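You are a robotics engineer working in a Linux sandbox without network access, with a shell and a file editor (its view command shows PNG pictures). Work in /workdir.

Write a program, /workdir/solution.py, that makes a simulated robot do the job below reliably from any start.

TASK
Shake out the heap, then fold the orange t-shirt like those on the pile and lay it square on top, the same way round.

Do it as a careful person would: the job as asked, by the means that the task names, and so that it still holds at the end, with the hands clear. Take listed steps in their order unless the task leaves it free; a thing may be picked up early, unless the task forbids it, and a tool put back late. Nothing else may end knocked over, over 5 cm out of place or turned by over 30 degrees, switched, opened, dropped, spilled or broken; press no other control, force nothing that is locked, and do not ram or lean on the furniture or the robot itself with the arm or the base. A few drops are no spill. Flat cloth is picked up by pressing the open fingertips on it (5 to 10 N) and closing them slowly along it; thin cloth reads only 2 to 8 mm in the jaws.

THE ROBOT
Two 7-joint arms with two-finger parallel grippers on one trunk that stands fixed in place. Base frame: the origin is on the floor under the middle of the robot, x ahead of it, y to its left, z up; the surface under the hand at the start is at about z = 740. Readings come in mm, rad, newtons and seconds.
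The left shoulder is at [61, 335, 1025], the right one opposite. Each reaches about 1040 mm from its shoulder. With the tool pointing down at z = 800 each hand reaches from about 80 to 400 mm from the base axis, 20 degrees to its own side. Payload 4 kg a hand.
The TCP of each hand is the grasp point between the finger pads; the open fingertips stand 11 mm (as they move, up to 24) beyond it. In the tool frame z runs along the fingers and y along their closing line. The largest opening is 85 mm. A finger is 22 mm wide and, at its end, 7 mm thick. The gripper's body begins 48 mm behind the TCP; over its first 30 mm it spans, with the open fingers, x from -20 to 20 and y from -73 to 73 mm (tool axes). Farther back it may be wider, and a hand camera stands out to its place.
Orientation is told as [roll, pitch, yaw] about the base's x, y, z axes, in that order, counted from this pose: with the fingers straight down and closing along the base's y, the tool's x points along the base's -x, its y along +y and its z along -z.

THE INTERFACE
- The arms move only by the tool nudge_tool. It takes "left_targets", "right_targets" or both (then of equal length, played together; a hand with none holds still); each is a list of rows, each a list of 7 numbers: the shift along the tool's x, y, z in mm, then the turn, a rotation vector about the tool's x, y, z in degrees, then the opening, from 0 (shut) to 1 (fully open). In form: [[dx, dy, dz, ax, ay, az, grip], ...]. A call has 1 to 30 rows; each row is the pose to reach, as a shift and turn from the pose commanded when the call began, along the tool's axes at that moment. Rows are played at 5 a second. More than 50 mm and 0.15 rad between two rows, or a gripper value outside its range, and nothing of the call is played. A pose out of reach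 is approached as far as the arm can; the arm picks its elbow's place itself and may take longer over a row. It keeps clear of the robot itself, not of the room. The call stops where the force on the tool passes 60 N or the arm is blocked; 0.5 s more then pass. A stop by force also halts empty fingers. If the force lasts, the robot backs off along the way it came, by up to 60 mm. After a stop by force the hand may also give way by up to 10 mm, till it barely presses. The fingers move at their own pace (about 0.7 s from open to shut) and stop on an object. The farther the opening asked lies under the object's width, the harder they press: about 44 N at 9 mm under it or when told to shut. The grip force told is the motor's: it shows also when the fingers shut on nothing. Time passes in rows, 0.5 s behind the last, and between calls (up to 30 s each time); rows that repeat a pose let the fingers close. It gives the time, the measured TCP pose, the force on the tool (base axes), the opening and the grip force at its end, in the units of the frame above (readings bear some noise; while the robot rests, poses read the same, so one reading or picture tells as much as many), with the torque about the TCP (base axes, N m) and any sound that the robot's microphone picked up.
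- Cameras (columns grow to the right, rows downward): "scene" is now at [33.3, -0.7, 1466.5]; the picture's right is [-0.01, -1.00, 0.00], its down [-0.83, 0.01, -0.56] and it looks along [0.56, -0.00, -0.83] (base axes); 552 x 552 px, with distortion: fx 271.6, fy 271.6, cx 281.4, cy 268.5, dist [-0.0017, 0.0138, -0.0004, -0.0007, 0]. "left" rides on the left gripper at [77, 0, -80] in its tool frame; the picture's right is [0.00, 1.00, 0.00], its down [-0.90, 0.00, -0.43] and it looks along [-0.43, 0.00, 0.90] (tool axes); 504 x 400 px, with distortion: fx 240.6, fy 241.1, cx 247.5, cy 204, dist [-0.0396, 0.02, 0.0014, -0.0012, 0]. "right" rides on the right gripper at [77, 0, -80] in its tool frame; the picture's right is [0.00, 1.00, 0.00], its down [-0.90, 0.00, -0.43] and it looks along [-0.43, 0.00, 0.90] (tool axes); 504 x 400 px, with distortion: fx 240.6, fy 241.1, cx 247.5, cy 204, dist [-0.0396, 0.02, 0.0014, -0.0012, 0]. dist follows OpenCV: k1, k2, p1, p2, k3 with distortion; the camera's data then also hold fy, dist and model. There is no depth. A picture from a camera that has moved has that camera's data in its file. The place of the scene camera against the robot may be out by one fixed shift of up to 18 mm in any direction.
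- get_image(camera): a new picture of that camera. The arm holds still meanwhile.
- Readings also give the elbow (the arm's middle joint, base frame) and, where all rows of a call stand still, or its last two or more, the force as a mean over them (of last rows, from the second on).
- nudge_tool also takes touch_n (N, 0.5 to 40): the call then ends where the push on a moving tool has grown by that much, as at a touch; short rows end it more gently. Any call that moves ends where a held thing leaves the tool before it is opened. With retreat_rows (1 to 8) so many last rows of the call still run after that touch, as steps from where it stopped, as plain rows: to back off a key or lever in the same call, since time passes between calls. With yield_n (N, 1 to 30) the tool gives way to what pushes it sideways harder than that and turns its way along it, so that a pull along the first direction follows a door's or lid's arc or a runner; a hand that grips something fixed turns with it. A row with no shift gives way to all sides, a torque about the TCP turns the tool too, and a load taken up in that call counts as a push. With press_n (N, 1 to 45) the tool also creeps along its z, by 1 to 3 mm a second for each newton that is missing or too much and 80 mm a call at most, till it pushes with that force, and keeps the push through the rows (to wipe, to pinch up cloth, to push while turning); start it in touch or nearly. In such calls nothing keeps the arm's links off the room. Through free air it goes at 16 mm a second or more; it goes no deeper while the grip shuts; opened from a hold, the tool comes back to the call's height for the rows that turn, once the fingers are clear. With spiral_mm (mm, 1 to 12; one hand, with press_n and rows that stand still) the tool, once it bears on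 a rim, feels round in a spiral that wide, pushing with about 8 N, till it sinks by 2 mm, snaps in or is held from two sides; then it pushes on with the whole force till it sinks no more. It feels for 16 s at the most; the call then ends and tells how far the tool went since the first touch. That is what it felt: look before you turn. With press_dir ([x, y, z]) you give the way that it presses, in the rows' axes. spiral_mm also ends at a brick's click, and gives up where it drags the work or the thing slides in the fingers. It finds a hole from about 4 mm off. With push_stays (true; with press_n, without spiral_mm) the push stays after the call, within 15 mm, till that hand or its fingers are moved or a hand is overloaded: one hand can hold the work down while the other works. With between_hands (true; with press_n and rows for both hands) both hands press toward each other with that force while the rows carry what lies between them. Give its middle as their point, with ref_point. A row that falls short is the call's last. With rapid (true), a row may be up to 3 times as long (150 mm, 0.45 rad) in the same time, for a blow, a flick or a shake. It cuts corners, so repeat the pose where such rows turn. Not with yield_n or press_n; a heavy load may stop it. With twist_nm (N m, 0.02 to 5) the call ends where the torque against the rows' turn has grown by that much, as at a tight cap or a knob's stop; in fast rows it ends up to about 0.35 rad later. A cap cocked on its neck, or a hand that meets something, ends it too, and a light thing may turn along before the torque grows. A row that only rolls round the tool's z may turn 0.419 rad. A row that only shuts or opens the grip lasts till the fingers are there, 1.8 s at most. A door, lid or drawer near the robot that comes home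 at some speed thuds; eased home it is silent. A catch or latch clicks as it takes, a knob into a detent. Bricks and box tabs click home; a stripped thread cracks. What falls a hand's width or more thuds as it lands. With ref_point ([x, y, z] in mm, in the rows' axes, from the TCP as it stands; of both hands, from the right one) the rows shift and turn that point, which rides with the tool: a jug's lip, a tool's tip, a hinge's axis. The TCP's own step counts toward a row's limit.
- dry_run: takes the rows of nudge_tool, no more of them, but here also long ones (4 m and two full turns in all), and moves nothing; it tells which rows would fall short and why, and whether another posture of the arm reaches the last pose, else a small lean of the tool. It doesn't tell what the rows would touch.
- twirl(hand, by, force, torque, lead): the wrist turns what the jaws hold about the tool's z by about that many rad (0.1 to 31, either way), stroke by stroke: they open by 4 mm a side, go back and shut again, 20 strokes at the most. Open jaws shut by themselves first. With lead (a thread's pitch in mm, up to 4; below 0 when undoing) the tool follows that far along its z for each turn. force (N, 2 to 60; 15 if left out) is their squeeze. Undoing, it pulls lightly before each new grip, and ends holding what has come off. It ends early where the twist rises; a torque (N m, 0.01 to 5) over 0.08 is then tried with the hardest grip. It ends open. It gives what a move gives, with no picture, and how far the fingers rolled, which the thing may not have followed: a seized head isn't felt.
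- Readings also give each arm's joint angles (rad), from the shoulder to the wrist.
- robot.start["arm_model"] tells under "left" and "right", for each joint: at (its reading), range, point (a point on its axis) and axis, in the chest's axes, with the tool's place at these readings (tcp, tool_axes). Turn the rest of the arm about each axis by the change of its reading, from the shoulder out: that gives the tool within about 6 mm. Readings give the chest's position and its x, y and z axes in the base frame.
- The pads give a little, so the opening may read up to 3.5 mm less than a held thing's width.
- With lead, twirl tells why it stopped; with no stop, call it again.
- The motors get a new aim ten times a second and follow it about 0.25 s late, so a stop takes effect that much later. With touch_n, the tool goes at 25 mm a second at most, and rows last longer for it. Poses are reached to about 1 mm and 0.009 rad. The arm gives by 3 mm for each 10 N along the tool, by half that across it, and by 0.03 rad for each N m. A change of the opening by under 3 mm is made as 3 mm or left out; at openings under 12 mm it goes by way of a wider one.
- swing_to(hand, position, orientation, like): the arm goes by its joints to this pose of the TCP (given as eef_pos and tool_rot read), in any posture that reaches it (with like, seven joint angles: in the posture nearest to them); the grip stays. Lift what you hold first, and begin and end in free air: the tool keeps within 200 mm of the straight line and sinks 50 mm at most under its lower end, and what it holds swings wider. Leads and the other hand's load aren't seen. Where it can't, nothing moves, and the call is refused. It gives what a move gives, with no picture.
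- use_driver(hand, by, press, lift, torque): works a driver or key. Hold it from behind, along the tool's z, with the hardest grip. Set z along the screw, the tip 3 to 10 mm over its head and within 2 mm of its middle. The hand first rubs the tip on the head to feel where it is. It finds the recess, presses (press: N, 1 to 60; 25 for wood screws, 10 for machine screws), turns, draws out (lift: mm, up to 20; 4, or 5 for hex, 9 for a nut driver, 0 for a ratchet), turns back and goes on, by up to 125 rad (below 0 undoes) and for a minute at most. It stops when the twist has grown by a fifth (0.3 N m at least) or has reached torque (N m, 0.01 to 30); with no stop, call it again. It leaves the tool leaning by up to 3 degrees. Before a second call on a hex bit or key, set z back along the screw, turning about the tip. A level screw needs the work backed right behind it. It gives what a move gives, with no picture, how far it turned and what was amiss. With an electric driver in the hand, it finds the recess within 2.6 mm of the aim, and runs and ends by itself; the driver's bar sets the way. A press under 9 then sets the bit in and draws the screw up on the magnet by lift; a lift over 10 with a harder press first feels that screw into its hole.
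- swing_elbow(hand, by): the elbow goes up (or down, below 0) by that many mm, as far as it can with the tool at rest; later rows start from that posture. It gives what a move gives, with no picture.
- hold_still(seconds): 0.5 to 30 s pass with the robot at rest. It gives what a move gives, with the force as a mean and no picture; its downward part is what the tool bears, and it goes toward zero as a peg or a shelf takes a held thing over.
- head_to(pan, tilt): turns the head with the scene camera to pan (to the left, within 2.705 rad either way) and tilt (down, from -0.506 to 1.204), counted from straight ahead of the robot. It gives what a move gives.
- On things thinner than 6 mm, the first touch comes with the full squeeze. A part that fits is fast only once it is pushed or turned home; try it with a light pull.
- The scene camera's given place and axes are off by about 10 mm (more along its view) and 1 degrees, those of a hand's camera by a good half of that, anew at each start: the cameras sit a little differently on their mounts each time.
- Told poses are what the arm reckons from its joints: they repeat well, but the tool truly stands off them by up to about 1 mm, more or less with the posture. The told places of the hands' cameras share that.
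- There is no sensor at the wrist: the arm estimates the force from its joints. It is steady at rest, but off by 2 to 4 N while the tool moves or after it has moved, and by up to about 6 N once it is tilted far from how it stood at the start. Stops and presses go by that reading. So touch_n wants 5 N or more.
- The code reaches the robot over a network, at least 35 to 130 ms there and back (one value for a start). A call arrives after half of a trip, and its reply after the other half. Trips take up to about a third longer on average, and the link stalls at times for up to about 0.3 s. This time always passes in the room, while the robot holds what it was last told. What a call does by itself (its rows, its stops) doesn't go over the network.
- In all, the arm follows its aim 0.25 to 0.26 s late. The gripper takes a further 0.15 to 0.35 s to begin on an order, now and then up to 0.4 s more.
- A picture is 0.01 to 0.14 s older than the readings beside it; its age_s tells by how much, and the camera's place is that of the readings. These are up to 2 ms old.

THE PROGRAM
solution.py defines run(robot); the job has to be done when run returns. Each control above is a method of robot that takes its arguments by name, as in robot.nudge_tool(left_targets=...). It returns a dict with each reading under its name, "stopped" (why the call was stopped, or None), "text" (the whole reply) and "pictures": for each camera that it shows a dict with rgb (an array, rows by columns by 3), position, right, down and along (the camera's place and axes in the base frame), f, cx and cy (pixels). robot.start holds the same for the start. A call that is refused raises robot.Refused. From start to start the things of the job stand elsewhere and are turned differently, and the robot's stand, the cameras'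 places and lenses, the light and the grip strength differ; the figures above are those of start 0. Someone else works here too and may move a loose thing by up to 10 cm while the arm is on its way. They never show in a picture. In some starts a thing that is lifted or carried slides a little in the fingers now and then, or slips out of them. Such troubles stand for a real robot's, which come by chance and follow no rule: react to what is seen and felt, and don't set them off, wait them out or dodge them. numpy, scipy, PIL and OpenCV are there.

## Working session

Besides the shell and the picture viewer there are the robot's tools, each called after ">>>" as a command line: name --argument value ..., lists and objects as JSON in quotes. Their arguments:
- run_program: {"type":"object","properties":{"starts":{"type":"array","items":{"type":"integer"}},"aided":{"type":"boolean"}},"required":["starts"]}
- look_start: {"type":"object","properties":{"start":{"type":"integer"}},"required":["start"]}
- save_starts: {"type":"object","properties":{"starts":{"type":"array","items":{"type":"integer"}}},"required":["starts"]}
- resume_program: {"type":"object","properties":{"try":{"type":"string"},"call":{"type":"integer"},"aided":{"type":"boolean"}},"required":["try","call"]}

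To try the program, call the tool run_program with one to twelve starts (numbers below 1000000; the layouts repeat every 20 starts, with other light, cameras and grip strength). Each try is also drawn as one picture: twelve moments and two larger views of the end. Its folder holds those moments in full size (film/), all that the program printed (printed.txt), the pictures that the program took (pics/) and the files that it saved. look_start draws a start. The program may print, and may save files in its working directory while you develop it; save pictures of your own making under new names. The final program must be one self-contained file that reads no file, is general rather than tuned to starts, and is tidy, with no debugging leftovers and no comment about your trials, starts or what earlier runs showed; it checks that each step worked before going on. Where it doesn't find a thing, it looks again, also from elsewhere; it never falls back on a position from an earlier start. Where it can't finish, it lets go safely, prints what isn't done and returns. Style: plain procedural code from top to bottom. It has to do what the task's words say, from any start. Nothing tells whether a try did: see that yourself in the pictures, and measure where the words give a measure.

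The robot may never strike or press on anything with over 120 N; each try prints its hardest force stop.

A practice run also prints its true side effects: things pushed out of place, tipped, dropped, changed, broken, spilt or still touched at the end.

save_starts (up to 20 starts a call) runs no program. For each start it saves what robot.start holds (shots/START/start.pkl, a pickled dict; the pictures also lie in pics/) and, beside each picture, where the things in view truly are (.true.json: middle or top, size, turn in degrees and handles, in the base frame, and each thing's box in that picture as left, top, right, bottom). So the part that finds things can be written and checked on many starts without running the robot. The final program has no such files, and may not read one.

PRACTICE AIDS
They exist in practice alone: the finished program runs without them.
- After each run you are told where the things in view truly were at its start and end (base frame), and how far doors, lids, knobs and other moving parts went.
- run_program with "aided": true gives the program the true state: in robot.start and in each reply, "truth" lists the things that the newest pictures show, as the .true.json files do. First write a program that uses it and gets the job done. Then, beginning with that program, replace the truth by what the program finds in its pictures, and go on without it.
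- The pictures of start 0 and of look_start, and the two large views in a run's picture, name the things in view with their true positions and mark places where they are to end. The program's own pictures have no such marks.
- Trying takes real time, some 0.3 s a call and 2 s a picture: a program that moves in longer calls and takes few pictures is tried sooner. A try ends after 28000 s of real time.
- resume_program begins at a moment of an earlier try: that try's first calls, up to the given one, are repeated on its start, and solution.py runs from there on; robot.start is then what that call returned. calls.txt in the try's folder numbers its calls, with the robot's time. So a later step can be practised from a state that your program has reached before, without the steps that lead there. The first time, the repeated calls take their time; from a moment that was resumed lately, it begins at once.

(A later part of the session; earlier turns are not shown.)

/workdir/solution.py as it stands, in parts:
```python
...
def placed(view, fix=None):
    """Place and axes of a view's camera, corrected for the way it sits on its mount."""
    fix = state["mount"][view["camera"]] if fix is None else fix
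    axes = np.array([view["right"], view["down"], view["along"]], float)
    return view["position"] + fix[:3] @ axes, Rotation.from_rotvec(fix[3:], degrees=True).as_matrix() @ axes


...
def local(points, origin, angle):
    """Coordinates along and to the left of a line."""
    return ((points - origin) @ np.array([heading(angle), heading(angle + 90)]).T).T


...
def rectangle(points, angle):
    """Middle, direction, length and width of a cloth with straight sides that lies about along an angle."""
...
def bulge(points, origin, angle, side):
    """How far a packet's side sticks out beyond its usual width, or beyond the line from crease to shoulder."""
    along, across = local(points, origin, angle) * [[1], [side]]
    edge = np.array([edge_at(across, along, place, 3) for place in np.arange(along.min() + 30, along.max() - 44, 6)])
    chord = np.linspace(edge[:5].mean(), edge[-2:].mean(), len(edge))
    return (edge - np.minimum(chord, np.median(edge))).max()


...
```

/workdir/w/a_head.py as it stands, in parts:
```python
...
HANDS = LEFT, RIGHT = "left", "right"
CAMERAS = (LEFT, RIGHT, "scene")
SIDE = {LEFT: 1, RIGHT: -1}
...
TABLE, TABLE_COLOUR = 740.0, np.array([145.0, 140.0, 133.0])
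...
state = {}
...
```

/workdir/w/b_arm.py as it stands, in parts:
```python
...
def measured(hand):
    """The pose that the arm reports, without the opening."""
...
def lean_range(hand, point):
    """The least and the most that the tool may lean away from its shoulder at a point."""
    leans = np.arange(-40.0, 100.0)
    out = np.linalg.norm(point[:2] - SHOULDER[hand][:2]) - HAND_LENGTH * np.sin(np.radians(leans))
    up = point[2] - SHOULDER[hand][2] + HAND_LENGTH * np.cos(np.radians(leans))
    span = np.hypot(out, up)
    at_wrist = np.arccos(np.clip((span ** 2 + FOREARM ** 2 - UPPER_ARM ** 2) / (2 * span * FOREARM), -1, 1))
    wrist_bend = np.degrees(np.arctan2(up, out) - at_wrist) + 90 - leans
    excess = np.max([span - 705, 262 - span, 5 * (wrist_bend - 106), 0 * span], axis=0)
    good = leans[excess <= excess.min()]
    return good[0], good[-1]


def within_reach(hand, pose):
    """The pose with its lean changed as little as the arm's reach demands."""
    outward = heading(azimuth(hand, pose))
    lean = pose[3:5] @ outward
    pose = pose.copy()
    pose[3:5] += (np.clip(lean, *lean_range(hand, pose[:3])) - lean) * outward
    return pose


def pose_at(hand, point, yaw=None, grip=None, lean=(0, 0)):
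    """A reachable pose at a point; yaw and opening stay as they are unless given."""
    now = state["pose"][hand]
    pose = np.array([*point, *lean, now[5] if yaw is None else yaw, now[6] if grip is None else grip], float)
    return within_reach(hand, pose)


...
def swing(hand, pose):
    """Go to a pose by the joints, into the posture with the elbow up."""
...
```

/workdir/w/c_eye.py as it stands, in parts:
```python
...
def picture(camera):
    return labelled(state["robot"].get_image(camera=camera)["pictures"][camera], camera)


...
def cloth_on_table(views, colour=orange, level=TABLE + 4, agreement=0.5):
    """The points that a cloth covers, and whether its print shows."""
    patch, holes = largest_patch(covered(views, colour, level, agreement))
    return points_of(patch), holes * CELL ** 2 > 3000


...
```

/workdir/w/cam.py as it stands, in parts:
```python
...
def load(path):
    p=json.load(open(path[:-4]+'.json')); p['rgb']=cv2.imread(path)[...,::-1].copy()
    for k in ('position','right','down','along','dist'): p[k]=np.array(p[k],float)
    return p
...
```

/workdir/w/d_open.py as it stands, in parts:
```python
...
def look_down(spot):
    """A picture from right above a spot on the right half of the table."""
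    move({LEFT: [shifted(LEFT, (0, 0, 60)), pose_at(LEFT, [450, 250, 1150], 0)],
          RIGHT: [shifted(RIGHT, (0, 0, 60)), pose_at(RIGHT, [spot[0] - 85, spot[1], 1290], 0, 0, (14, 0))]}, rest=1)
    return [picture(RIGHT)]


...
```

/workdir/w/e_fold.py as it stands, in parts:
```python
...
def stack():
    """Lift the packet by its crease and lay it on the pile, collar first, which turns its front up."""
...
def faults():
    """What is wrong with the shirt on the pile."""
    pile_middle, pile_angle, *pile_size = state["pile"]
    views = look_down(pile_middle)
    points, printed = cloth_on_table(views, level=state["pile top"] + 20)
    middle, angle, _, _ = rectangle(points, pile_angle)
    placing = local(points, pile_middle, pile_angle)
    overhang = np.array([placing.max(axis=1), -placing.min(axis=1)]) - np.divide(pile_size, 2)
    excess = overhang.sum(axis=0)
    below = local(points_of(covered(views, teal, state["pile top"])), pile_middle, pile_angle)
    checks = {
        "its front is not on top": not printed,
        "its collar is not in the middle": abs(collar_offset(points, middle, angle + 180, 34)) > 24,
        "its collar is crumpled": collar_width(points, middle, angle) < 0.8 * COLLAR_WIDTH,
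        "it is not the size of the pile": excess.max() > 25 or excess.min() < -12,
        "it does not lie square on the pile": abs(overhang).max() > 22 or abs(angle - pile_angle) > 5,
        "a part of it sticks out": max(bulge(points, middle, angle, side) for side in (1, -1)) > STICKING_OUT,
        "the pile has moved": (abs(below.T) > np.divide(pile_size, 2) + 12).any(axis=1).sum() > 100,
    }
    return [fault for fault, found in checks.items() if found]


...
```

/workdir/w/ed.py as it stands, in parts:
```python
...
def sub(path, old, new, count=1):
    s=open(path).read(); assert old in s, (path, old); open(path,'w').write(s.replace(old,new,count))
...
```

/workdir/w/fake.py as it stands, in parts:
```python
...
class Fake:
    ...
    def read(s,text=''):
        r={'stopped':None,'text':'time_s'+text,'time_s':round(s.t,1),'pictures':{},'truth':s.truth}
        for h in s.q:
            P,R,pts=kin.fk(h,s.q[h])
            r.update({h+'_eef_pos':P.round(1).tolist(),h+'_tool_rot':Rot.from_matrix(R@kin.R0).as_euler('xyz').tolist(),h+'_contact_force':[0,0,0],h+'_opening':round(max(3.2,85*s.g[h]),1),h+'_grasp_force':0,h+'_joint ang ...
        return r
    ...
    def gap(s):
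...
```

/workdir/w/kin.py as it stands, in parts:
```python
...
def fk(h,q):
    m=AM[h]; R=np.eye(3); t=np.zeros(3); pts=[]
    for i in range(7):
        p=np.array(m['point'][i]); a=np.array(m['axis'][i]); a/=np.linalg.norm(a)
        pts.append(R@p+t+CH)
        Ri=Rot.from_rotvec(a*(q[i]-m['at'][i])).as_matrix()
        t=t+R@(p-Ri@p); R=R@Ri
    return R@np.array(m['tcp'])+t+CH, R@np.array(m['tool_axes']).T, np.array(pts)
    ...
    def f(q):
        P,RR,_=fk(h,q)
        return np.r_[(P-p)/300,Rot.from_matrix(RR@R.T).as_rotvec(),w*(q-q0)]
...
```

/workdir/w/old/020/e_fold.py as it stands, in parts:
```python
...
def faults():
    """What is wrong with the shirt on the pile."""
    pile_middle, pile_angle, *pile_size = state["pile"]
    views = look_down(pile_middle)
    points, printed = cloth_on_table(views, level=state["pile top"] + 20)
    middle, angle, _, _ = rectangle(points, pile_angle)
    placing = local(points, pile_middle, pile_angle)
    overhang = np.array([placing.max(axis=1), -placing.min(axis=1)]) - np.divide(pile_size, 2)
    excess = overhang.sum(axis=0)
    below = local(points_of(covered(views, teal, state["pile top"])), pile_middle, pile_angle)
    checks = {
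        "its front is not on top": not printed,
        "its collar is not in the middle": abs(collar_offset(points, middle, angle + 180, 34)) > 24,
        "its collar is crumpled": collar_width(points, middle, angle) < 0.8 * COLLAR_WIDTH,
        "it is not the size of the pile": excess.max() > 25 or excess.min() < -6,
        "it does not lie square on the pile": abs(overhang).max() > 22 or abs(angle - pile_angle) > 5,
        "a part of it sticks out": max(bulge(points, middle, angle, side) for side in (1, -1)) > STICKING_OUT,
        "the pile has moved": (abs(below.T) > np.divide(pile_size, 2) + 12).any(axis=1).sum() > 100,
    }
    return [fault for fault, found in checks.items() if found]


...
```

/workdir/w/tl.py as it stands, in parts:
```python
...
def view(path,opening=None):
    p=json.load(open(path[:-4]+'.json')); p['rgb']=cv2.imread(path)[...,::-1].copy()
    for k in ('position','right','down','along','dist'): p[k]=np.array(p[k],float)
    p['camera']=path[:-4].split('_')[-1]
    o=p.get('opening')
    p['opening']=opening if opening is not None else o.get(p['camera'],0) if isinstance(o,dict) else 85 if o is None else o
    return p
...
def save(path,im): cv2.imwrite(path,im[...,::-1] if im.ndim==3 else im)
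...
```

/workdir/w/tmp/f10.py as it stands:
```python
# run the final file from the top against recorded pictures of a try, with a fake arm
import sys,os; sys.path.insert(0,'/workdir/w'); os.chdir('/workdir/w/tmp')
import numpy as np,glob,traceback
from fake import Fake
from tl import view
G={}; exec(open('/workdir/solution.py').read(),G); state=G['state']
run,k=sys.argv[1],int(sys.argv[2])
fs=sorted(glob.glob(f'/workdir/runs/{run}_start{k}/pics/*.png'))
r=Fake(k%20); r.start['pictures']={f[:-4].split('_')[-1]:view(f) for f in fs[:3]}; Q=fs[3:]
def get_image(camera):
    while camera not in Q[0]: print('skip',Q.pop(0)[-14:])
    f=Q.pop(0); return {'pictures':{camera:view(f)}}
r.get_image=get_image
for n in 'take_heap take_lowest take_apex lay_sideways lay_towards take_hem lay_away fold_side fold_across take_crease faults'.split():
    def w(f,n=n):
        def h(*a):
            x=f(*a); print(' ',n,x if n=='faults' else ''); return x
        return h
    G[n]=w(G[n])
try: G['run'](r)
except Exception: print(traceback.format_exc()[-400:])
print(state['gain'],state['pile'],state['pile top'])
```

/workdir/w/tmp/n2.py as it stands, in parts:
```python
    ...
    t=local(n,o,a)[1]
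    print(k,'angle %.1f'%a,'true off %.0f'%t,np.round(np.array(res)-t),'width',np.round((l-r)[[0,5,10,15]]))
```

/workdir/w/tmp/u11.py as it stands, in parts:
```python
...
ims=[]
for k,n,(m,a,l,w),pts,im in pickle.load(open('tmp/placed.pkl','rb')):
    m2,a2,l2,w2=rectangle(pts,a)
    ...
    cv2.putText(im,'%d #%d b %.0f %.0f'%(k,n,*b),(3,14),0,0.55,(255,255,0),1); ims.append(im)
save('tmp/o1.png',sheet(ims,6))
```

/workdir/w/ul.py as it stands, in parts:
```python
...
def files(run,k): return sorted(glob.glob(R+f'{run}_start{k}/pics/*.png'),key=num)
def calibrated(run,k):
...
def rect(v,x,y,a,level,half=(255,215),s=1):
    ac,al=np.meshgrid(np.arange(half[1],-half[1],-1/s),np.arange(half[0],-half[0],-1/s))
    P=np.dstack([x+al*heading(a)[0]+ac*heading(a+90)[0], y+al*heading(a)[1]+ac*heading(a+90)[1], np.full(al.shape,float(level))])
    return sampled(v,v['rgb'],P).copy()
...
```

```bash
cd /workdir/w; mkdir -p old/021; cp a_head.py b_arm.py c_eye.py d_open.py e_fold.py ../solution.py old/021/
TOP=$(python3 - <<'E'
import sys; sys.path.insert(0,'/workdir/w')
from ul import *
calibrated('020',112); m=state['marks']; z=m[np.linalg.norm(m[:,:2]-[391.8,-401],axis=1)<108,2]; print(round(float(np.median(z)),1) if len(z)>2 else 778)
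E
); echo top $TOP
cat > res112.py <<E


def run(robot):
    class Logged:
        Refused = robot.Refused
        def __getattr__(s, name):
            def call(**k):
                r = getattr(robot, name)(**k)
                if name != "get_image":
                    print(r["time_s"], name, r["stopped"], r["right_joint angles"], r["right_elbow"])
                return r
            return call
    state.update(robot=Logged(), reading=robot.start, pose={}, held=[], gain={k:np.array(v) for k,v in $(tail -1 tmp/r112.txt).items()},
                 mount={k:np.array(v) for k,v in $(tail -2 tmp/r112.txt | head -1).items()})
    state["pile"]=(np.array([391.8,-401.0]),4,350,270); state["pile top"]=$TOP; state["lane"]=69
    for hand in HANDS:
        state["pose"][hand] = np.r_[measured(hand), 0]
    print(state["pose"], robot.start["right_joint angles"])
    try:
        stack()
        print("faults", faults())
    except Trouble as trouble:
        print("trouble", trouble)
E
./mk a_head.py b_arm.py c_eye.py d_open.py e_fold.py res112.py
cat > tmp/f13.py <<'E'
import sys,os; sys.path.insert(0,'/workdir/w'); os.chdir('/workdir/w/tmp')
import numpy as np,glob
from fake import Fake
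from tl import view
G={}; exec(open('/workdir/solution.py').read(),G)
fs={int(f.split('/')[-1].split('_')[0]):f for f in glob.glob('/workdir/runs/020_start112/pics/*.png')}
Q=[fs[n] for n in (171,167,168,169,171,371)] if 171 in fs else None
print([ (n,fs[n][-9:]) for n in sorted(fs) if 160<n<186])
r=Fake(12)
for h,y in (('left',219),('right',-81)):
    G['state'].update(robot=r,reading=r.read()); G['state'].setdefault('pose',{})[h]=np.r_[G['measured'](h) if 'pose' in G['state'] else 0,0]
    G['swing'](h,G['pose_at'](h,[480,y,1280],0,0,(25,0)))
r.start=r.read(); Q=[fs[n] for n in (171,167,168,169,371)]
r.get_image=lambda camera:{'pictures':{camera:view(Q.pop(0))}}
G['run'](r)
E
python3 tmp/f13.py 2>&1 | tail -22 | cut -c1-220
```

```text
top 773.6
[(161, 'right.png'), (167, '_left.png'), (168, 'right.png'), (169, 'scene.png'), (171, 'right.png'), (184, '_left.png'), (185, 'right.png')]
{'left': array([ 4.80000000e+02,  2.19000000e+02,  1.28000000e+03,  2.50001062e+01,
       -1.09761744e-04, -3.90371586e-05,  0.00000000e+00]), 'right': array([ 4.80000000e+02, -8.10000000e+01,  1.28000000e+03,  2.50001940e+01,
        2.59233771e-04,  7.66708324e-05,  0.00000000e+00])} [0.72, 0.22, 0.02, 0.94, 0.27, 1.64, -0.64]
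15.9 nudge_tool None [0.35, -0.27, 0.42, 1.29, 0.1, 1.85, 0.11] [-41.0, -373.0, 1431.0]
18.0 nudge_tool None [0.51, 0.24, -0.31, 0.93, 0.38, 1.66, -0.7] [148.0, -287.0, 1434.0]
20.9 nudge_tool None [0.47, 1.03, -0.49, 0.62, 0.57, 1.86, 0.89] [383.0, -172.0, 1243.0]
22.4 nudge_tool None [0.5, 1.23, -0.47, 0.74, 0.59, 1.57, 0.77] [411.0, -147.0, 1168.0]
25.1 nudge_tool None [0.49, 1.18, -0.48, 0.88, 0.58, 1.5, 0.71] [405.0, -153.0, 1189.0]
28.2 nudge_tool None [0.51, 0.56, -0.58, 0.74, 0.52, 1.88, 0.78] [257.0, -228.0, 1383.0]
32.1 nudge_tool None [-0.38, 0.58, -0.53, 0.76, 0.44, 1.85, 1.69] [270.0, -421.0, 1378.0]
36.2 nudge_tool None [-0.8, 0.33, -0.29, 2.51, 0.73, 0.32, 1.47] [149.0, -430.0, 1424.0]
37.1 nudge_tool None [-0.8, 0.33, -0.29, 2.51, 0.73, 0.32, 1.47] [149.0, -430.0, 1424.0]
39.8 nudge_tool None [-1.5, 0.7, -1.64, 2.14, 0.89, 1.26, 1.08] [67.0, -596.0, 1351.0]
43.1 nudge_tool None [-2.4, 0.31, -2.47, 1.26, 0.22, 1.86, 0.02] [-43.0, -401.0, 1427.0]
faults []
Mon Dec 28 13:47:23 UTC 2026
```

```bash
cd /workdir/w; ./mk a_head.py b_arm.py c_eye.py d_open.py e_fold.py; cat > tmp/f14.py <<'E'
# stack() with the fake arm, row by row
import sys,os; sys.path.insert(0,'/workdir/w'); os.chdir('/workdir/w/tmp')
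import numpy as np,kin
from fake import Fake
np.set_printoptions(precision=2,suppress=True,linewidth=200)
G={}; exec(open('/workdir/solution.py').read(),G); globals().update({k:v for k,v in G.items() if not k.startswith('__')})
def go(x,y,a,verbose=False,L=356,top=774):
    r=Fake(0); log=[]; calls=[0]; texts=[]
    real=r.nudge_tool; gap=r.gap
    def g():
        b=gap(); log.append((calls[0],r.q['right'].copy(),kin.fk('right',r.q['right']),r.q['left'].copy(),b)); return b
    r.gap=g
    def nudge(**kw):
        o=real(**kw); calls[0]+=1; texts.extend(t for t in o['text'].split('\n')[1:] if 'wall' not in t); return o
    r.nudge_tool=nudge
    pile=(np.array([x,y]),a,350,270)
    state.update(robot=r,reading=r.start,pose={},held=[],pile=pile,lane=np.clip(y+470,68,85)); state['pile top']=top
    for h in HANDS: state['pose'][h]=np.r_[measured(h),1]
    for h in HANDS: swing(h,pose_at(h,[480,state['lane']+SIDE[h]*150,1280],0,0,(25,0)))
    al,ac=np.meshgrid(np.arange(-L/2,L/2,2),np.arange(-135,135,2)); pts=np.array([395,state['lane']-10])+np.c_[al.ravel(),ac.ravel()]
    G['cloth_on_table']=lambda *a,**k:(pts,True)
    G['find_pile']=lambda s:pile
    stack(); look_down(pile[0])
    if verbose:
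        for c,q,(P,R,p),ql,b in log:
            if c>=6 and c<=8: print(c,P.round(),'z',R[:,2],q,'elb',p[3].round(),'span %.0f'%np.linalg.norm(p[5]-p[1]))
    print((x,y,a),'max j4 %.2f'%max(l[1][3] for l in log),'min |j6| %.2f'%min(l[1][5] for l in log),'min j3 %.2f'%min(l[1][2] for l in log),'elbow y %.0f'%min(l[2][2][3,1] for l in log),'gap',min(l[4] for l in log),texts[:2])
if __name__=='__main__':
    go(392,-401,4,True,364)
    for p in ((410,-481,-8),(468,-407,9),(411,-543,4),(423,-502,-9),(447,-470,10),(484,-431,19)): go(*p,L=364)
E
python3 tmp/f14.py
```

```text
6 [ 568. -458. 1140.] z [-0.   -0.14 -0.99] [-0.25  0.52 -0.18  0.88  0.23  1.73  1.78] elb [ 259. -387. 1391.] span 666
6 [ 558. -459. 1110.] z [-0.   -0.14 -0.99] [-0.27  0.48 -0.19  1.04  0.22  1.61  1.76] elb [ 245. -387. 1398.] span 639
6 [ 535. -461. 1087.] z [-0.   -0.14 -0.99] [-0.3   0.42 -0.19  1.2   0.22  1.51  1.76] elb [ 223. -386. 1409.] span 609
6 [ 512. -464. 1065.] z [-0.   -0.14 -0.99] [-0.33  0.38 -0.19  1.35  0.21  1.41  1.76] elb [ 203. -384. 1417.] span 578
6 [ 490. -466. 1043.] z [-0.   -0.14 -0.99] [-0.35  0.33 -0.19  1.48  0.21  1.31  1.76] elb [ 187. -382. 1423.] span 547
6 [ 467. -468. 1020.] z [-0.   -0.14 -0.99] [-0.38  0.3  -0.19  1.6   0.21  1.22  1.77] elb [ 172. -380. 1427.] span 516
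6 [ 444. -471.  998.] z [-0.   -0.14 -0.99] [-0.4   0.27 -0.19  1.72  0.21  1.13  1.77] elb [ 160. -378. 1431.] span 486
6 [ 422. -473.  976.] z [-0.   -0.14 -0.99] [-0.42  0.25 -0.18  1.83  0.21  1.04  1.78] elb [ 151. -376. 1433.] span 456
6 [ 399. -475.  953.] z [-0.   -0.14 -0.99] [-0.44  0.23 -0.17  1.94  0.21  0.95  1.79] elb [ 144. -375. 1435.] span 426
6 [ 376. -478.  931.] z [-0.   -0.14 -0.99] [-0.46  0.22 -0.16  2.04  0.22  0.86  1.8 ] elb [ 139. -375. 1436.] span 396
6 [ 353. -480.  909.] z [-0.   -0.14 -0.99] [-0.48  0.22 -0.15  2.13  0.24  0.76  1.8 ] elb [ 138. -377. 1436.] span 366
6 [ 331. -482.  886.] z [-0.   -0.14 -0.99] [-0.5   0.23 -0.14  2.23  0.27  0.66  1.8 ] elb [ 139. -380. 1435.] span 337
6 [ 308. -485.  864.] z [-0.   -0.14 -0.99] [-0.52  0.24 -0.11  2.32  0.3   0.54  1.8 ] elb [ 145. -385. 1433.] span 309
6 [ 290. -487.  852.] z [-0.   -0.14 -0.99] [-0.54  0.25 -0.09  2.38  0.33  0.47  1.8 ] elb [ 147. -388. 1432.] span 290
6 [ 272. -489.  839.] z [-0.   -0.14 -0.99] [-0.55  0.27 -0.06  2.44  0.37  0.39  1.8 ] elb [ 151. -393. 1431.] span 271
6 [ 260. -490.  831.] z [-0.   -0.14 -0.99] [-0.56  0.28 -0.03  2.48  0.41  0.33  1.79] elb [ 155. -396. 1429.] span 258
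6 [ 250. -491.  823.] z [-0.05 -0.09 -0.99] [-0.63  0.32 -0.07  2.45  0.36  0.38  1.87] elb [ 165. -413. 1424.] span 268
6 [ 248. -491.  821.] z [-0.   -0.14 -0.99] [-0.55  0.3   0.01  2.53  0.45  0.26  1.77] elb [ 164. -400. 1427.] span 245
7 [ 248. -491.  821.] z [-0.   -0.14 -0.99] [-0.55  0.3   0.01  2.53  0.45  0.26  1.77] elb [ 164. -400. 1427.] span 245
8 [ 243. -491.  821.] z [-0.07 -0.08 -0.99] [-0.68  0.33 -0.11  2.45  0.36  0.41  1.89] elb [ 163. -421. 1422.] span 269
8 [ 234. -492.  822.] z [-0.03 -0.11 -0.99] [-0.66  0.3  -0.06  2.52  0.42  0.32  1.85] elb [ 154. -410. 1427.] span 248
8 [ 222. -496.  825.] z [-0.01 -0.13 -0.99] [-1.59  0.83 -1.48  2.53  1.24  1.04  0.82] elb [  43. -636. 1313.] span 239
8 [ 218. -493.  827.] z [-0.08 -0.06 -1.  ] [-1.6   0.87 -1.47  2.46  1.13  1.09  0.96] elb [  40. -646. 1302.] span 262
8 [ 218. -493.  843.] z [-0.09 -0.05 -0.99] [-1.64  0.84 -1.53  2.42  1.05  1.12  1.03] elb [  27. -638. 1310.] span 273
8 [ 218. -493.  866.] z [-0.06 -0.08 -0.99] [-1.71  0.78 -1.64  2.42  0.99  1.14  1.06] elb [   7. -618. 1328.] span 273
8 [ 243. -492.  882.] z [-0.04 -0.1  -0.99] [-1.67  0.76 -1.65  2.36  0.96  1.16  1.06] elb [  21. -611. 1336.] span 293
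8 [ 268. -492.  898.] z [-0.03 -0.11 -0.99] [-1.61  0.73 -1.66  2.29  0.93  1.19  1.07] elb [  36. -605. 1342.] span 314
8 [ 293. -491.  915.] z [-0.01 -0.12 -0.99] [-1.56  0.71 -1.65  2.22  0.9   1.22  1.08] elb [  50. -599. 1348.] span 336
8 [ 318. -491.  931.] z [-0.   -0.14 -0.99] [-1.51  0.69 -1.64  2.15  0.89  1.25  1.09] elb [  65. -593. 1353.] span 359
(392, -401, 4) max j4 2.53 min |j6| 0.26 min j3 -2.46 elbow y -646 gap (30, 'cam', 'cam') ['right short row 2 by 5 [-1.59  0.83 -1.48  2.53  1.24  1.04  0.82]', 'right jump row 2 [-1.59  0.83 -1.48  2.53  1.24  1.04  0.82]']
(410, -481, -8) max j4 2.45 min |j6| 0.29 min j3 -0.27 elbow y -439 gap (30, 'cam', 'cam') ['left jump row 0 [ 1.23  0.72  0.38  1.55 -1.74  0.68  2.05]']
(468, -407, 9) max j4 2.35 min |j6| 0.38 min j3 -0.27 elbow y -423 gap (30, 'cam', 'cam') []
(411, -543, 4) max j4 2.24 min |j6| 0.37 min j3 -0.27 elbow y -481 gap (30, 'cam', 'cam') []
(423, -502, -9) max j4 2.44 min |j6| 0.29 min j3 -0.27 elbow y -449 gap (30, 'cam', 'cam') []
(447, -470, 10) max j4 2.28 min |j6| 0.39 min j3 -0.27 elbow y -457 gap (30, 'cam', 'cam') []
(484, -431, 19) max j4 2.17 min |j6| 0.48 min j3 -0.30 elbow y -459 gap (30, 'cam', 'cam') []
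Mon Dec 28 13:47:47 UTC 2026
```

View /workdir/runs/020_start112/film/05_276s.png

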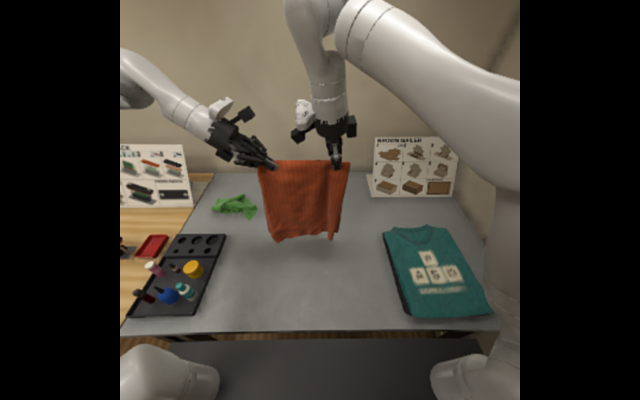

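```bash
cd /workdir/w; cp old/020/e_fold.py e_fold.py; cat > tmp/e23.py <<'E'
import sys; sys.path.insert(0,'/workdir/w')
from ed import *
sub('e_fold.py','excess.min() < -6','excess.min() < -12')
sub('b_arm.py','262 - span','270 - span')
sub('b_arm.py','''    return good[0], good[-1]
''','''    unbroken = good[good - good[0] == np.arange(len(good))]  # across a gap the elbow would be at its stop
    return unbroken[0], unbroken[-1]
''')
E
python3 tmp/e23.py; ./mk a_head.py b_arm.py c_eye.py d_open.py e_fold.py; diff old/020/solution.py ../solution.py
cp a_head.py b_arm.py c_eye.py d_open.py e_fold.py ../solution.py old/021/
python3 - <<'E'
import numpy as np
A={};B={}; exec(open('/workdir/w/old/020/solution.py').read(),A); exec(open('/workdir/solution.py').read(),B)
print('where the allowed leans (within -40..60) differ by over 3 degrees: height -> distances from the shoulder')
for z in range(750,1620,30):
    d=[]
    for r in range(140,1000,10):
        p=np.array([61.+r,-335,z]); a,b=(np.clip(G['lean_range']('right',p),-40,60) for G in (A,B))
        if abs(a-b).max()>3: d.append((r,a.tolist(),b.tolist()))
    if d: print(z,d[0],d[-1],len(d))
E
sed -i 's/    stack(); look_down/    stack(pts); look_down/' tmp/f14.py; sed -i 's/c>=6 and c<=8/c>=6 and c<=7/' tmp/f14.py; python3 tmp/f14.py | tail -22; python3 tmp/f10.py 020 111 | tail -4 | cut -c1-100
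```

```text
96c96
<     excess = np.max([span - 705, 262 - span, 5 * (wrist_bend - 106), 0 * span], axis=0)
---
>     excess = np.max([span - 705, 270 - span, 5 * (wrist_bend - 106), 0 * span], axis=0)
98c98,99
<     return good[0], good[-1]
---
>     unbroken = good[good - good[0] == np.arange(len(good))]  # across a gap the elbow would be at its stop
>     return unbroken[0], unbroken[-1]
848c849
<                 hem = find_hem(points)
---
>                 hem = level_at(points.mean(axis=0)) == TABLE and find_hem(points)
1076c1077
<         "it is not the size of the pile": excess.max() > 25 or excess.min() < -6,
---
>         "it is not the size of the pile": excess.max() > 25 or excess.min() < -12,
where the allowed leans (within -40..60) differ by over 3 degrees: height -> distances from the shoulder
750 (140, [-40.0, 60.0], [-40.0, -25.0]) (500, [-39.0, 60.0], [-39.0, 51.0]) 37
780 (140, [-40.0, 60.0], [-40.0, -25.0]) (510, [-37.0, 60.0], [-37.0, 52.0]) 38
810 (140, [-40.0, 60.0], [-40.0, -23.0]) (520, [-34.0, 60.0], [-34.0, 54.0]) 39
840 (140, [-40.0, 60.0], [-40.0, -21.0]) (520, [-32.0, 60.0], [-32.0, 53.0]) 15
870 (140, [-40.0, 60.0], [-40.0, -17.0]) (520, [-30.0, 60.0], [-30.0, 54.0]) 6
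900 (510, [-29.0, 60.0], [-29.0, 52.0]) (520, [-28.0, 60.0], [-28.0, 55.0]) 2
6 [ 251. -490.  821.] z [-0.11 -0.05 -0.99] [-0.65  0.36 -0.09  2.39  0.29  0.47  1.94] elb [ 175. -424. 1419.] span 287
7 [ 236. -491.  822.] z [-0.12 -0.03 -0.99] [-0.69  0.35 -0.1   2.41  0.29  0.49  1.98] elb [ 168. -427. 1420.] span 282
7 [ 221. -492.  823.] z [-0.14 -0.02 -0.99] [-0.74  0.35 -0.1   2.42  0.28  0.5   2.03] elb [ 161. -429. 1421.] span 278
7 [ 221. -492.  844.] z [-0.12 -0.03 -0.99] [-0.76  0.26 -0.12  2.41  0.25  0.57  2.06] elb [ 136. -409. 1431.] span 281
7 [ 221. -492.  866.] z [-0.11 -0.05 -0.99] [-0.77  0.19 -0.14  2.39  0.22  0.63  2.09] elb [ 111. -388. 1439.] span 286
7 [ 246. -491.  882.] z [-0.11 -0.05 -0.99] [-0.74  0.18 -0.16  2.31  0.2   0.73  2.06] elb [ 112. -384. 1439.] span 312
7 [ 271. -491.  898.] z [-0.11 -0.05 -0.99] [-0.7   0.18 -0.18  2.23  0.18  0.81  2.03] elb [ 115. -383. 1439.] span 338
7 [ 296. -490.  915.] z [-0.11 -0.05 -0.99] [-0.67  0.19 -0.2   2.14  0.17  0.89  2.  ] elb [ 120. -384. 1438.] span 365
7 [ 321. -490.  931.] z [-0.11 -0.05 -0.99] [-0.64  0.21 -0.21  2.05  0.16  0.97  1.97] elb [ 127. -386. 1436.] span 392
(392, -401, 4) max j4 2.42 min |j6| 0.47 min j3 -0.27 elbow y -429 gap (30, 'cam', 'cam') []
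(410, -481, -8) max j4 2.42 min |j6| 0.36 min j3 -0.27 elbow y -439 gap (-6, 'upper', 'head') ['left jump row 0 [ 1.48  0.83  0.84  1.56 -1.89  0.95  1.96]', "gap (-6, 'upper', 'head')"]
(468, -407, 9) max j4 2.35 min |j6| 0.38 min j3 -0.27 elbow y -423 gap (30, 'cam', 'cam') []
(411, -543, 4) max j4 2.24 min |j6| 0.37 min j3 -0.27 elbow y -481 gap (30, 'cam', 'cam') []
(423, -502, -9) max j4 2.43 min |j6| 0.32 min j3 -0.27 elbow y -448 gap (30, 'cam', 'cam') []
(447, -470, 10) max j4 2.28 min |j6| 0.39 min j3 -0.27 elbow y -456 gap (30, 'cam', 'cam') []
(484, -431, 19) max j4 2.17 min |j6| 0.48 min j3 -0.30 elbow y -459 gap (30, 'cam', 'cam') []
  take_crease 
  faults []
The shirt is folded and lies on the pile.
{'left': array([1.09016299, 1.0516934 , 1.02525253]), 'right': array([1.02783025, 0.98279801, 0.9699
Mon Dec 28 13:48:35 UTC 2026
```

```bash
cd /workdir/w; cat > tmp/f15.py <<'E'
import sys,os; sys.path.insert(0,'/workdir/w'); os.chdir('/workdir/w/tmp')
import numpy as np,glob,inspect
from fake import Fake
from tl import view
k=int(sys.argv[1]); old={}; exec(open('/workdir/w/old/020/solution.py').read(),old)
G={}; exec(open('/workdir/solution.py').read(),G); new=G['within_reach']; diffs={}
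def both(hand,pose):
    a,b=old['within_reach'](hand,pose),new(hand,pose); d=np.linalg.norm(a[3:5]-b[3:5])
    if d>0.5:
        f=inspect.currentframe(); names=[]
        while f: names.append(f.f_code.co_name); f=f.f_back
        n=next(n for n in names if n in 'take_heap take_lowest take_apex lay_sideways lay_towards take_hem lay_away fold_side fold_across take_crease look_down survey hold_up tuck_sleeve stack run'.split())
        diffs[n,hand]=max(diffs.get((n,hand),0),round(d))
    return b
G['within_reach']=both
fs=sorted(glob.glob(f'/workdir/runs/020_start{k}/pics/*.png'))
r=Fake(k%20); r.start['pictures']={f[:-4].split('_')[-1]:view(f) for f in fs[:3]}; Q=fs[3:]
def get_image(camera):
    while camera not in Q[0]: Q.pop(0)
    return {'pictures':{camera:view(Q.pop(0))}}
r.get_image=get_image
try: G['run'](r)
except Exception as e: print('replay ends',repr(e))
print(k,'largest change of lean, degrees:',diffs)
E
for k in 100 101 104 109 116 117 119 107; do (python3 tmp/f15.py $k 2>&1 | tail -2 | tr '\n' ' '; echo) & done; wait
cat > res112.py <<E


def run(robot):
    class Logged:
        Refused = robot.Refused
        def __getattr__(s, name):
            def call(**k):
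                r = getattr(robot, name)(**k)
                if name != "get_image":
                    print(r["time_s"], name, r["stopped"], r["right_joint angles"], r["right_elbow"])
                return r
            return call
    state.update(robot=Logged(), reading=robot.start, pose={}, held=[], gain={k:np.array(v) for k,v in $(tail -1 tmp/r112.txt).items()},
                 mount={k:np.array(v) for k,v in $(tail -2 tmp/r112.txt | head -1).items()})
    state["pile"]=(np.array([391.8,-401.0]),4,350,270); state["pile top"]=773.6; state["lane"]=69
    for hand in HANDS:
        state["pose"][hand] = np.r_[measured(hand), 0]
    try:
        stack(cloth_on_table([picture(camera) for camera in CAMERAS], level=TABLE + 8, agreement=0.9)[0])
        print("faults", faults())
    except Trouble as trouble:
        print("trouble", trouble)
E
./mk a_head.py b_arm.py c_eye.py d_open.py e_fold.py res112.py; sed -i 's/(171,167,168,169,371)/(167,168,169,171,371)/' tmp/f13.py; python3 tmp/f13.py | tail -12
```

```text
The shirt is folded and lies on the pile. 107 largest change of lean, degrees: {} 
The shirt is folded and lies on the pile. 100 largest change of lean, degrees: {} 
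The shirt is folded and lies on the pile. 101 largest change of lean, degrees: {('stack', 'right'): 2} 
The shirt is folded and lies on the pile. 104 largest change of lean, degrees: {} 
The shirt is folded and lies on the pile. 109 largest change of lean, degrees: {} 
The shirt is folded and lies on the pile. 116 largest change of lean, degrees: {} 
The shirt is folded and lies on the pile. 119 largest change of lean, degrees: {} 
The shirt is folded and lies on the pile. 117 largest change of lean, degrees: {} 
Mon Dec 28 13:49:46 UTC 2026
[(161, 'right.png'), (167, '_left.png'), (168, 'right.png'), (169, 'scene.png'), (171, 'right.png'), (184, '_left.png'), (185, 'right.png')]
15.9 nudge_tool None [0.35, -0.27, 0.42, 1.29, 0.1, 1.85, 0.11] [-41.0, -373.0, 1431.0]
18.6 nudge_tool None [0.61, 0.99, 0.03, 0.63, 0.17, 1.8, 1.05] [352.0, -133.0, 1255.0]
20.1 nudge_tool None [0.64, 1.19, 0.03, 0.75, 0.16, 1.5, 0.95] [375.0, -100.0, 1182.0]
22.8 nudge_tool None [0.66, 1.12, 0.02, 0.9, 0.16, 1.42, 0.92] [362.0, -100.0, 1206.0]
25.9 nudge_tool None [0.74, 0.51, 0.01, 0.75, 0.19, 1.82, 0.95] [216.0, -195.0, 1392.0]
29.8 nudge_tool None [-0.12, 0.54, 0.14, 0.78, 0.07, 1.8, 1.88] [273.0, -361.0, 1386.0]
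33.7 nudge_tool None [-0.44, 0.36, 0.17, 2.39, 0.1, 0.46, 2.14] [193.0, -399.0, 1418.0]
34.6 nudge_tool None [-0.44, 0.36, 0.17, 2.39, 0.1, 0.46, 2.14] [193.0, -399.0, 1418.0]
36.9 nudge_tool None [-0.36, 0.21, 0.12, 2.05, 0.09, 0.96, 2.06] [140.0, -366.0, 1436.0]
40.2 nudge_tool None [-0.44, -0.22, -0.02, 1.28, -0.11, 1.85, 0.38] [-26.0, -295.0, 1435.0]
faults []
```

>>> resume_program --try "020_start112" --call 141

```text
start 112: the program ran to its end; ended at 293 s after 15 calls; force stops 0; side effects: none; picture: runs/021_start112/film.png
truly, at the start (base frame, mm): orange t-shirt middle [454.0, -54.0, 784.0], its own corners (two of the hem, then the upper outer ends) [[547.0, -47.0, 743.0], [443.0, -73.0, 742.0], [534.0, 71.0, 752.0], [522.0, -114.0, 741.0]], the middle of its top edge [344.0, -23.0, 744.0], 12% lying open; folded teal t-shirt middle [394.0, -401.0, 769.0], turned -86.0 degrees; folded black t-shirt middle [409.0, -393.0, 749.0], turned -89.0 degrees
truly, at the end (base frame, mm): orange t-shirt middle [383.0, -401.0, 793.0], its own corners (two of the hem, then the upper outer ends) [[500.0, -332.0, 792.0], [513.0, -422.0, 786.0], [470.0, -498.0, 804.0], [445.0, -333.0, 795.0]], the middle of its top edge [568.0, -387.0, 781.0], 28% lying open; screen spray middle [290.0, 456.0, 795.0], turned -90.0 degrees
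264.6 nudge_tool None [0.316, -0.267, 0.407, 1.29, 0.086, 1.84, 0.129] [-41.2, -369.0, 1431.1]
268.3 nudge_tool None [0.593, 0.991, -0.026, 0.628, 0.22, 1.81, 1.03] [354.9, -137.9, 1255.1]
270.5 nudge_tool None [0.637, 1.19, -0.003, 0.747, 0.187, 1.501, 0.939] [377.1, -102.0, 1181.0]
273.9 nudge_tool None [0.644, 1.124, -0.012, 0.916, 0.187, 1.398, 0.906] [367.1, -107.0, 1207.0]
277.0 nudge_tool None [0.702, 0.511, -0.054, 0.784, 0.225, 1.813, 0.929] [221.1, -200.8, 1392.2]
280.8 nudge_tool None [-0.147, 0.534, 0.087, 0.78, 0.099, 1.792, 1.873] [271.0, -366.9, 1386.9]
284.7 nudge_tool None [-0.476, 0.353, 0.141, 2.395, 0.122, 0.442, 2.128] [186.9, -402.0, 1418.9]
286.1 nudge_tool None [-0.476, 0.356, 0.141, 2.396, 0.122, 0.438, 2.126] [187.9, -401.9, 1419.1]
289.1 nudge_tool None [-0.412, 0.202, 0.07, 2.056, 0.099, 0.944, 2.046] [136.1, -369.2, 1437.1]
293.1 nudge_tool None [-0.49, -0.218, -0.054, 1.272, -0.122, 1.857, 0.387] [-22.9, -291.8, 1434.9]
faults []
```

```bash
cd /workdir/w; ./mk a_head.py b_arm.py c_eye.py d_open.py e_fold.py; diff ../solution.py old/021/solution.py && echo final restored; ls -d /workdir/runs/021*
```

```text
final restored
/workdir/runs/021_start112
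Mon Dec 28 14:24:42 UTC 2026
```

```bash
cd /workdir/w; cat > tmp/u13.py <<'E'
import sys; sys.path.insert(0,'/workdir/w')
from ul import *
calibrated('020',112); state['pile top']=774
fs=[f for f in files('021',112) if f.endswith('right.png')]
m,a,l,w=rectangle(cloth_on_table([view(fs[-2],0)],teal,774)[0],0); v=view(fs[-1],0)
pts=cloth_on_table([v],level=794)[0]; m2,a2,*_=rectangle(pts,a); al,ac=local(pts,m,a)
print('over',(np.array([al.max(),-al.min(),ac.max(),-ac.min()])-np.repeat([l,w],2)/2).round(),'angle %.1f'%(a2-a),'bulge',[round(bulge(pts,m2,a2,s)) for s in (1,-1)])
im=rect(v,*m,a,794,(200,170)); cv2.rectangle(im,(170-int(w/2),200-int(l/2)),(170+int(w/2),200+int(l/2)),(255,255,0),1)
b=[p[4] for p in pickle.load(open('tmp/placed.pkl','rb')) if p[0]==102][-1]
save('tmp/o1.png',cv2.resize(np.hstack([im,b]),None,fx=1.6,fy=1.6))
E
python3 tmp/u13.py; cd /workdir; grep -nE "open\(|pickle|truth|imwrite|imread|TODO|debug|start [0-9]|np\.(save|load)" solution.py; grep -c "^def run" solution.py; grep -n "print(" solution.py; tail -14 solution.py; cd w; python3 tmp/f10.py 020 108 | tail -3 | head -2
```

```text
over [12. -1.  5. -2.] angle 0.2 bulge [6, 3]
1
233:            print(f"The {hand} arm keeps its posture.")
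638:            print("While looking for the pile:", trouble)
859:            print("While shaking out:", trouble)
878:            print("While folding:", miss)
1099:        print("Starting over:", amiss)
1109:        print("The shirt is folded and lies on the pile.")
1111:        print("Not done:", trouble)
        print("Starting over:", amiss)


def run(robot):
    state.update(robot=robot, reading=robot.start, pose={}, held=[], gain={},
                 mount={camera: np.zeros(6) for camera in CAMERAS})
    for hand in HANDS:
        state["pose"][hand] = np.r_[measured(hand), 1]
    try:
        do_job()
        print("The shirt is folded and lies on the pile.")
    except (Trouble, robot.Refused) as trouble:
        print("Not done:", trouble)
        step_back()
  faults []
The shirt is folded and lies on the pile.
```

View /workdir/w/tmp/o1.png

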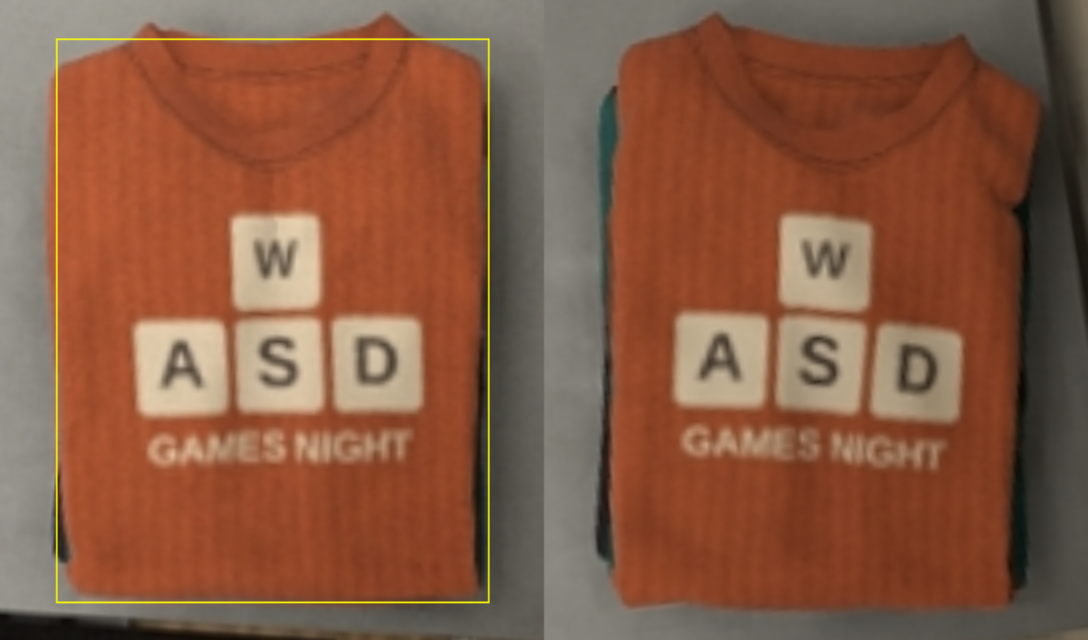

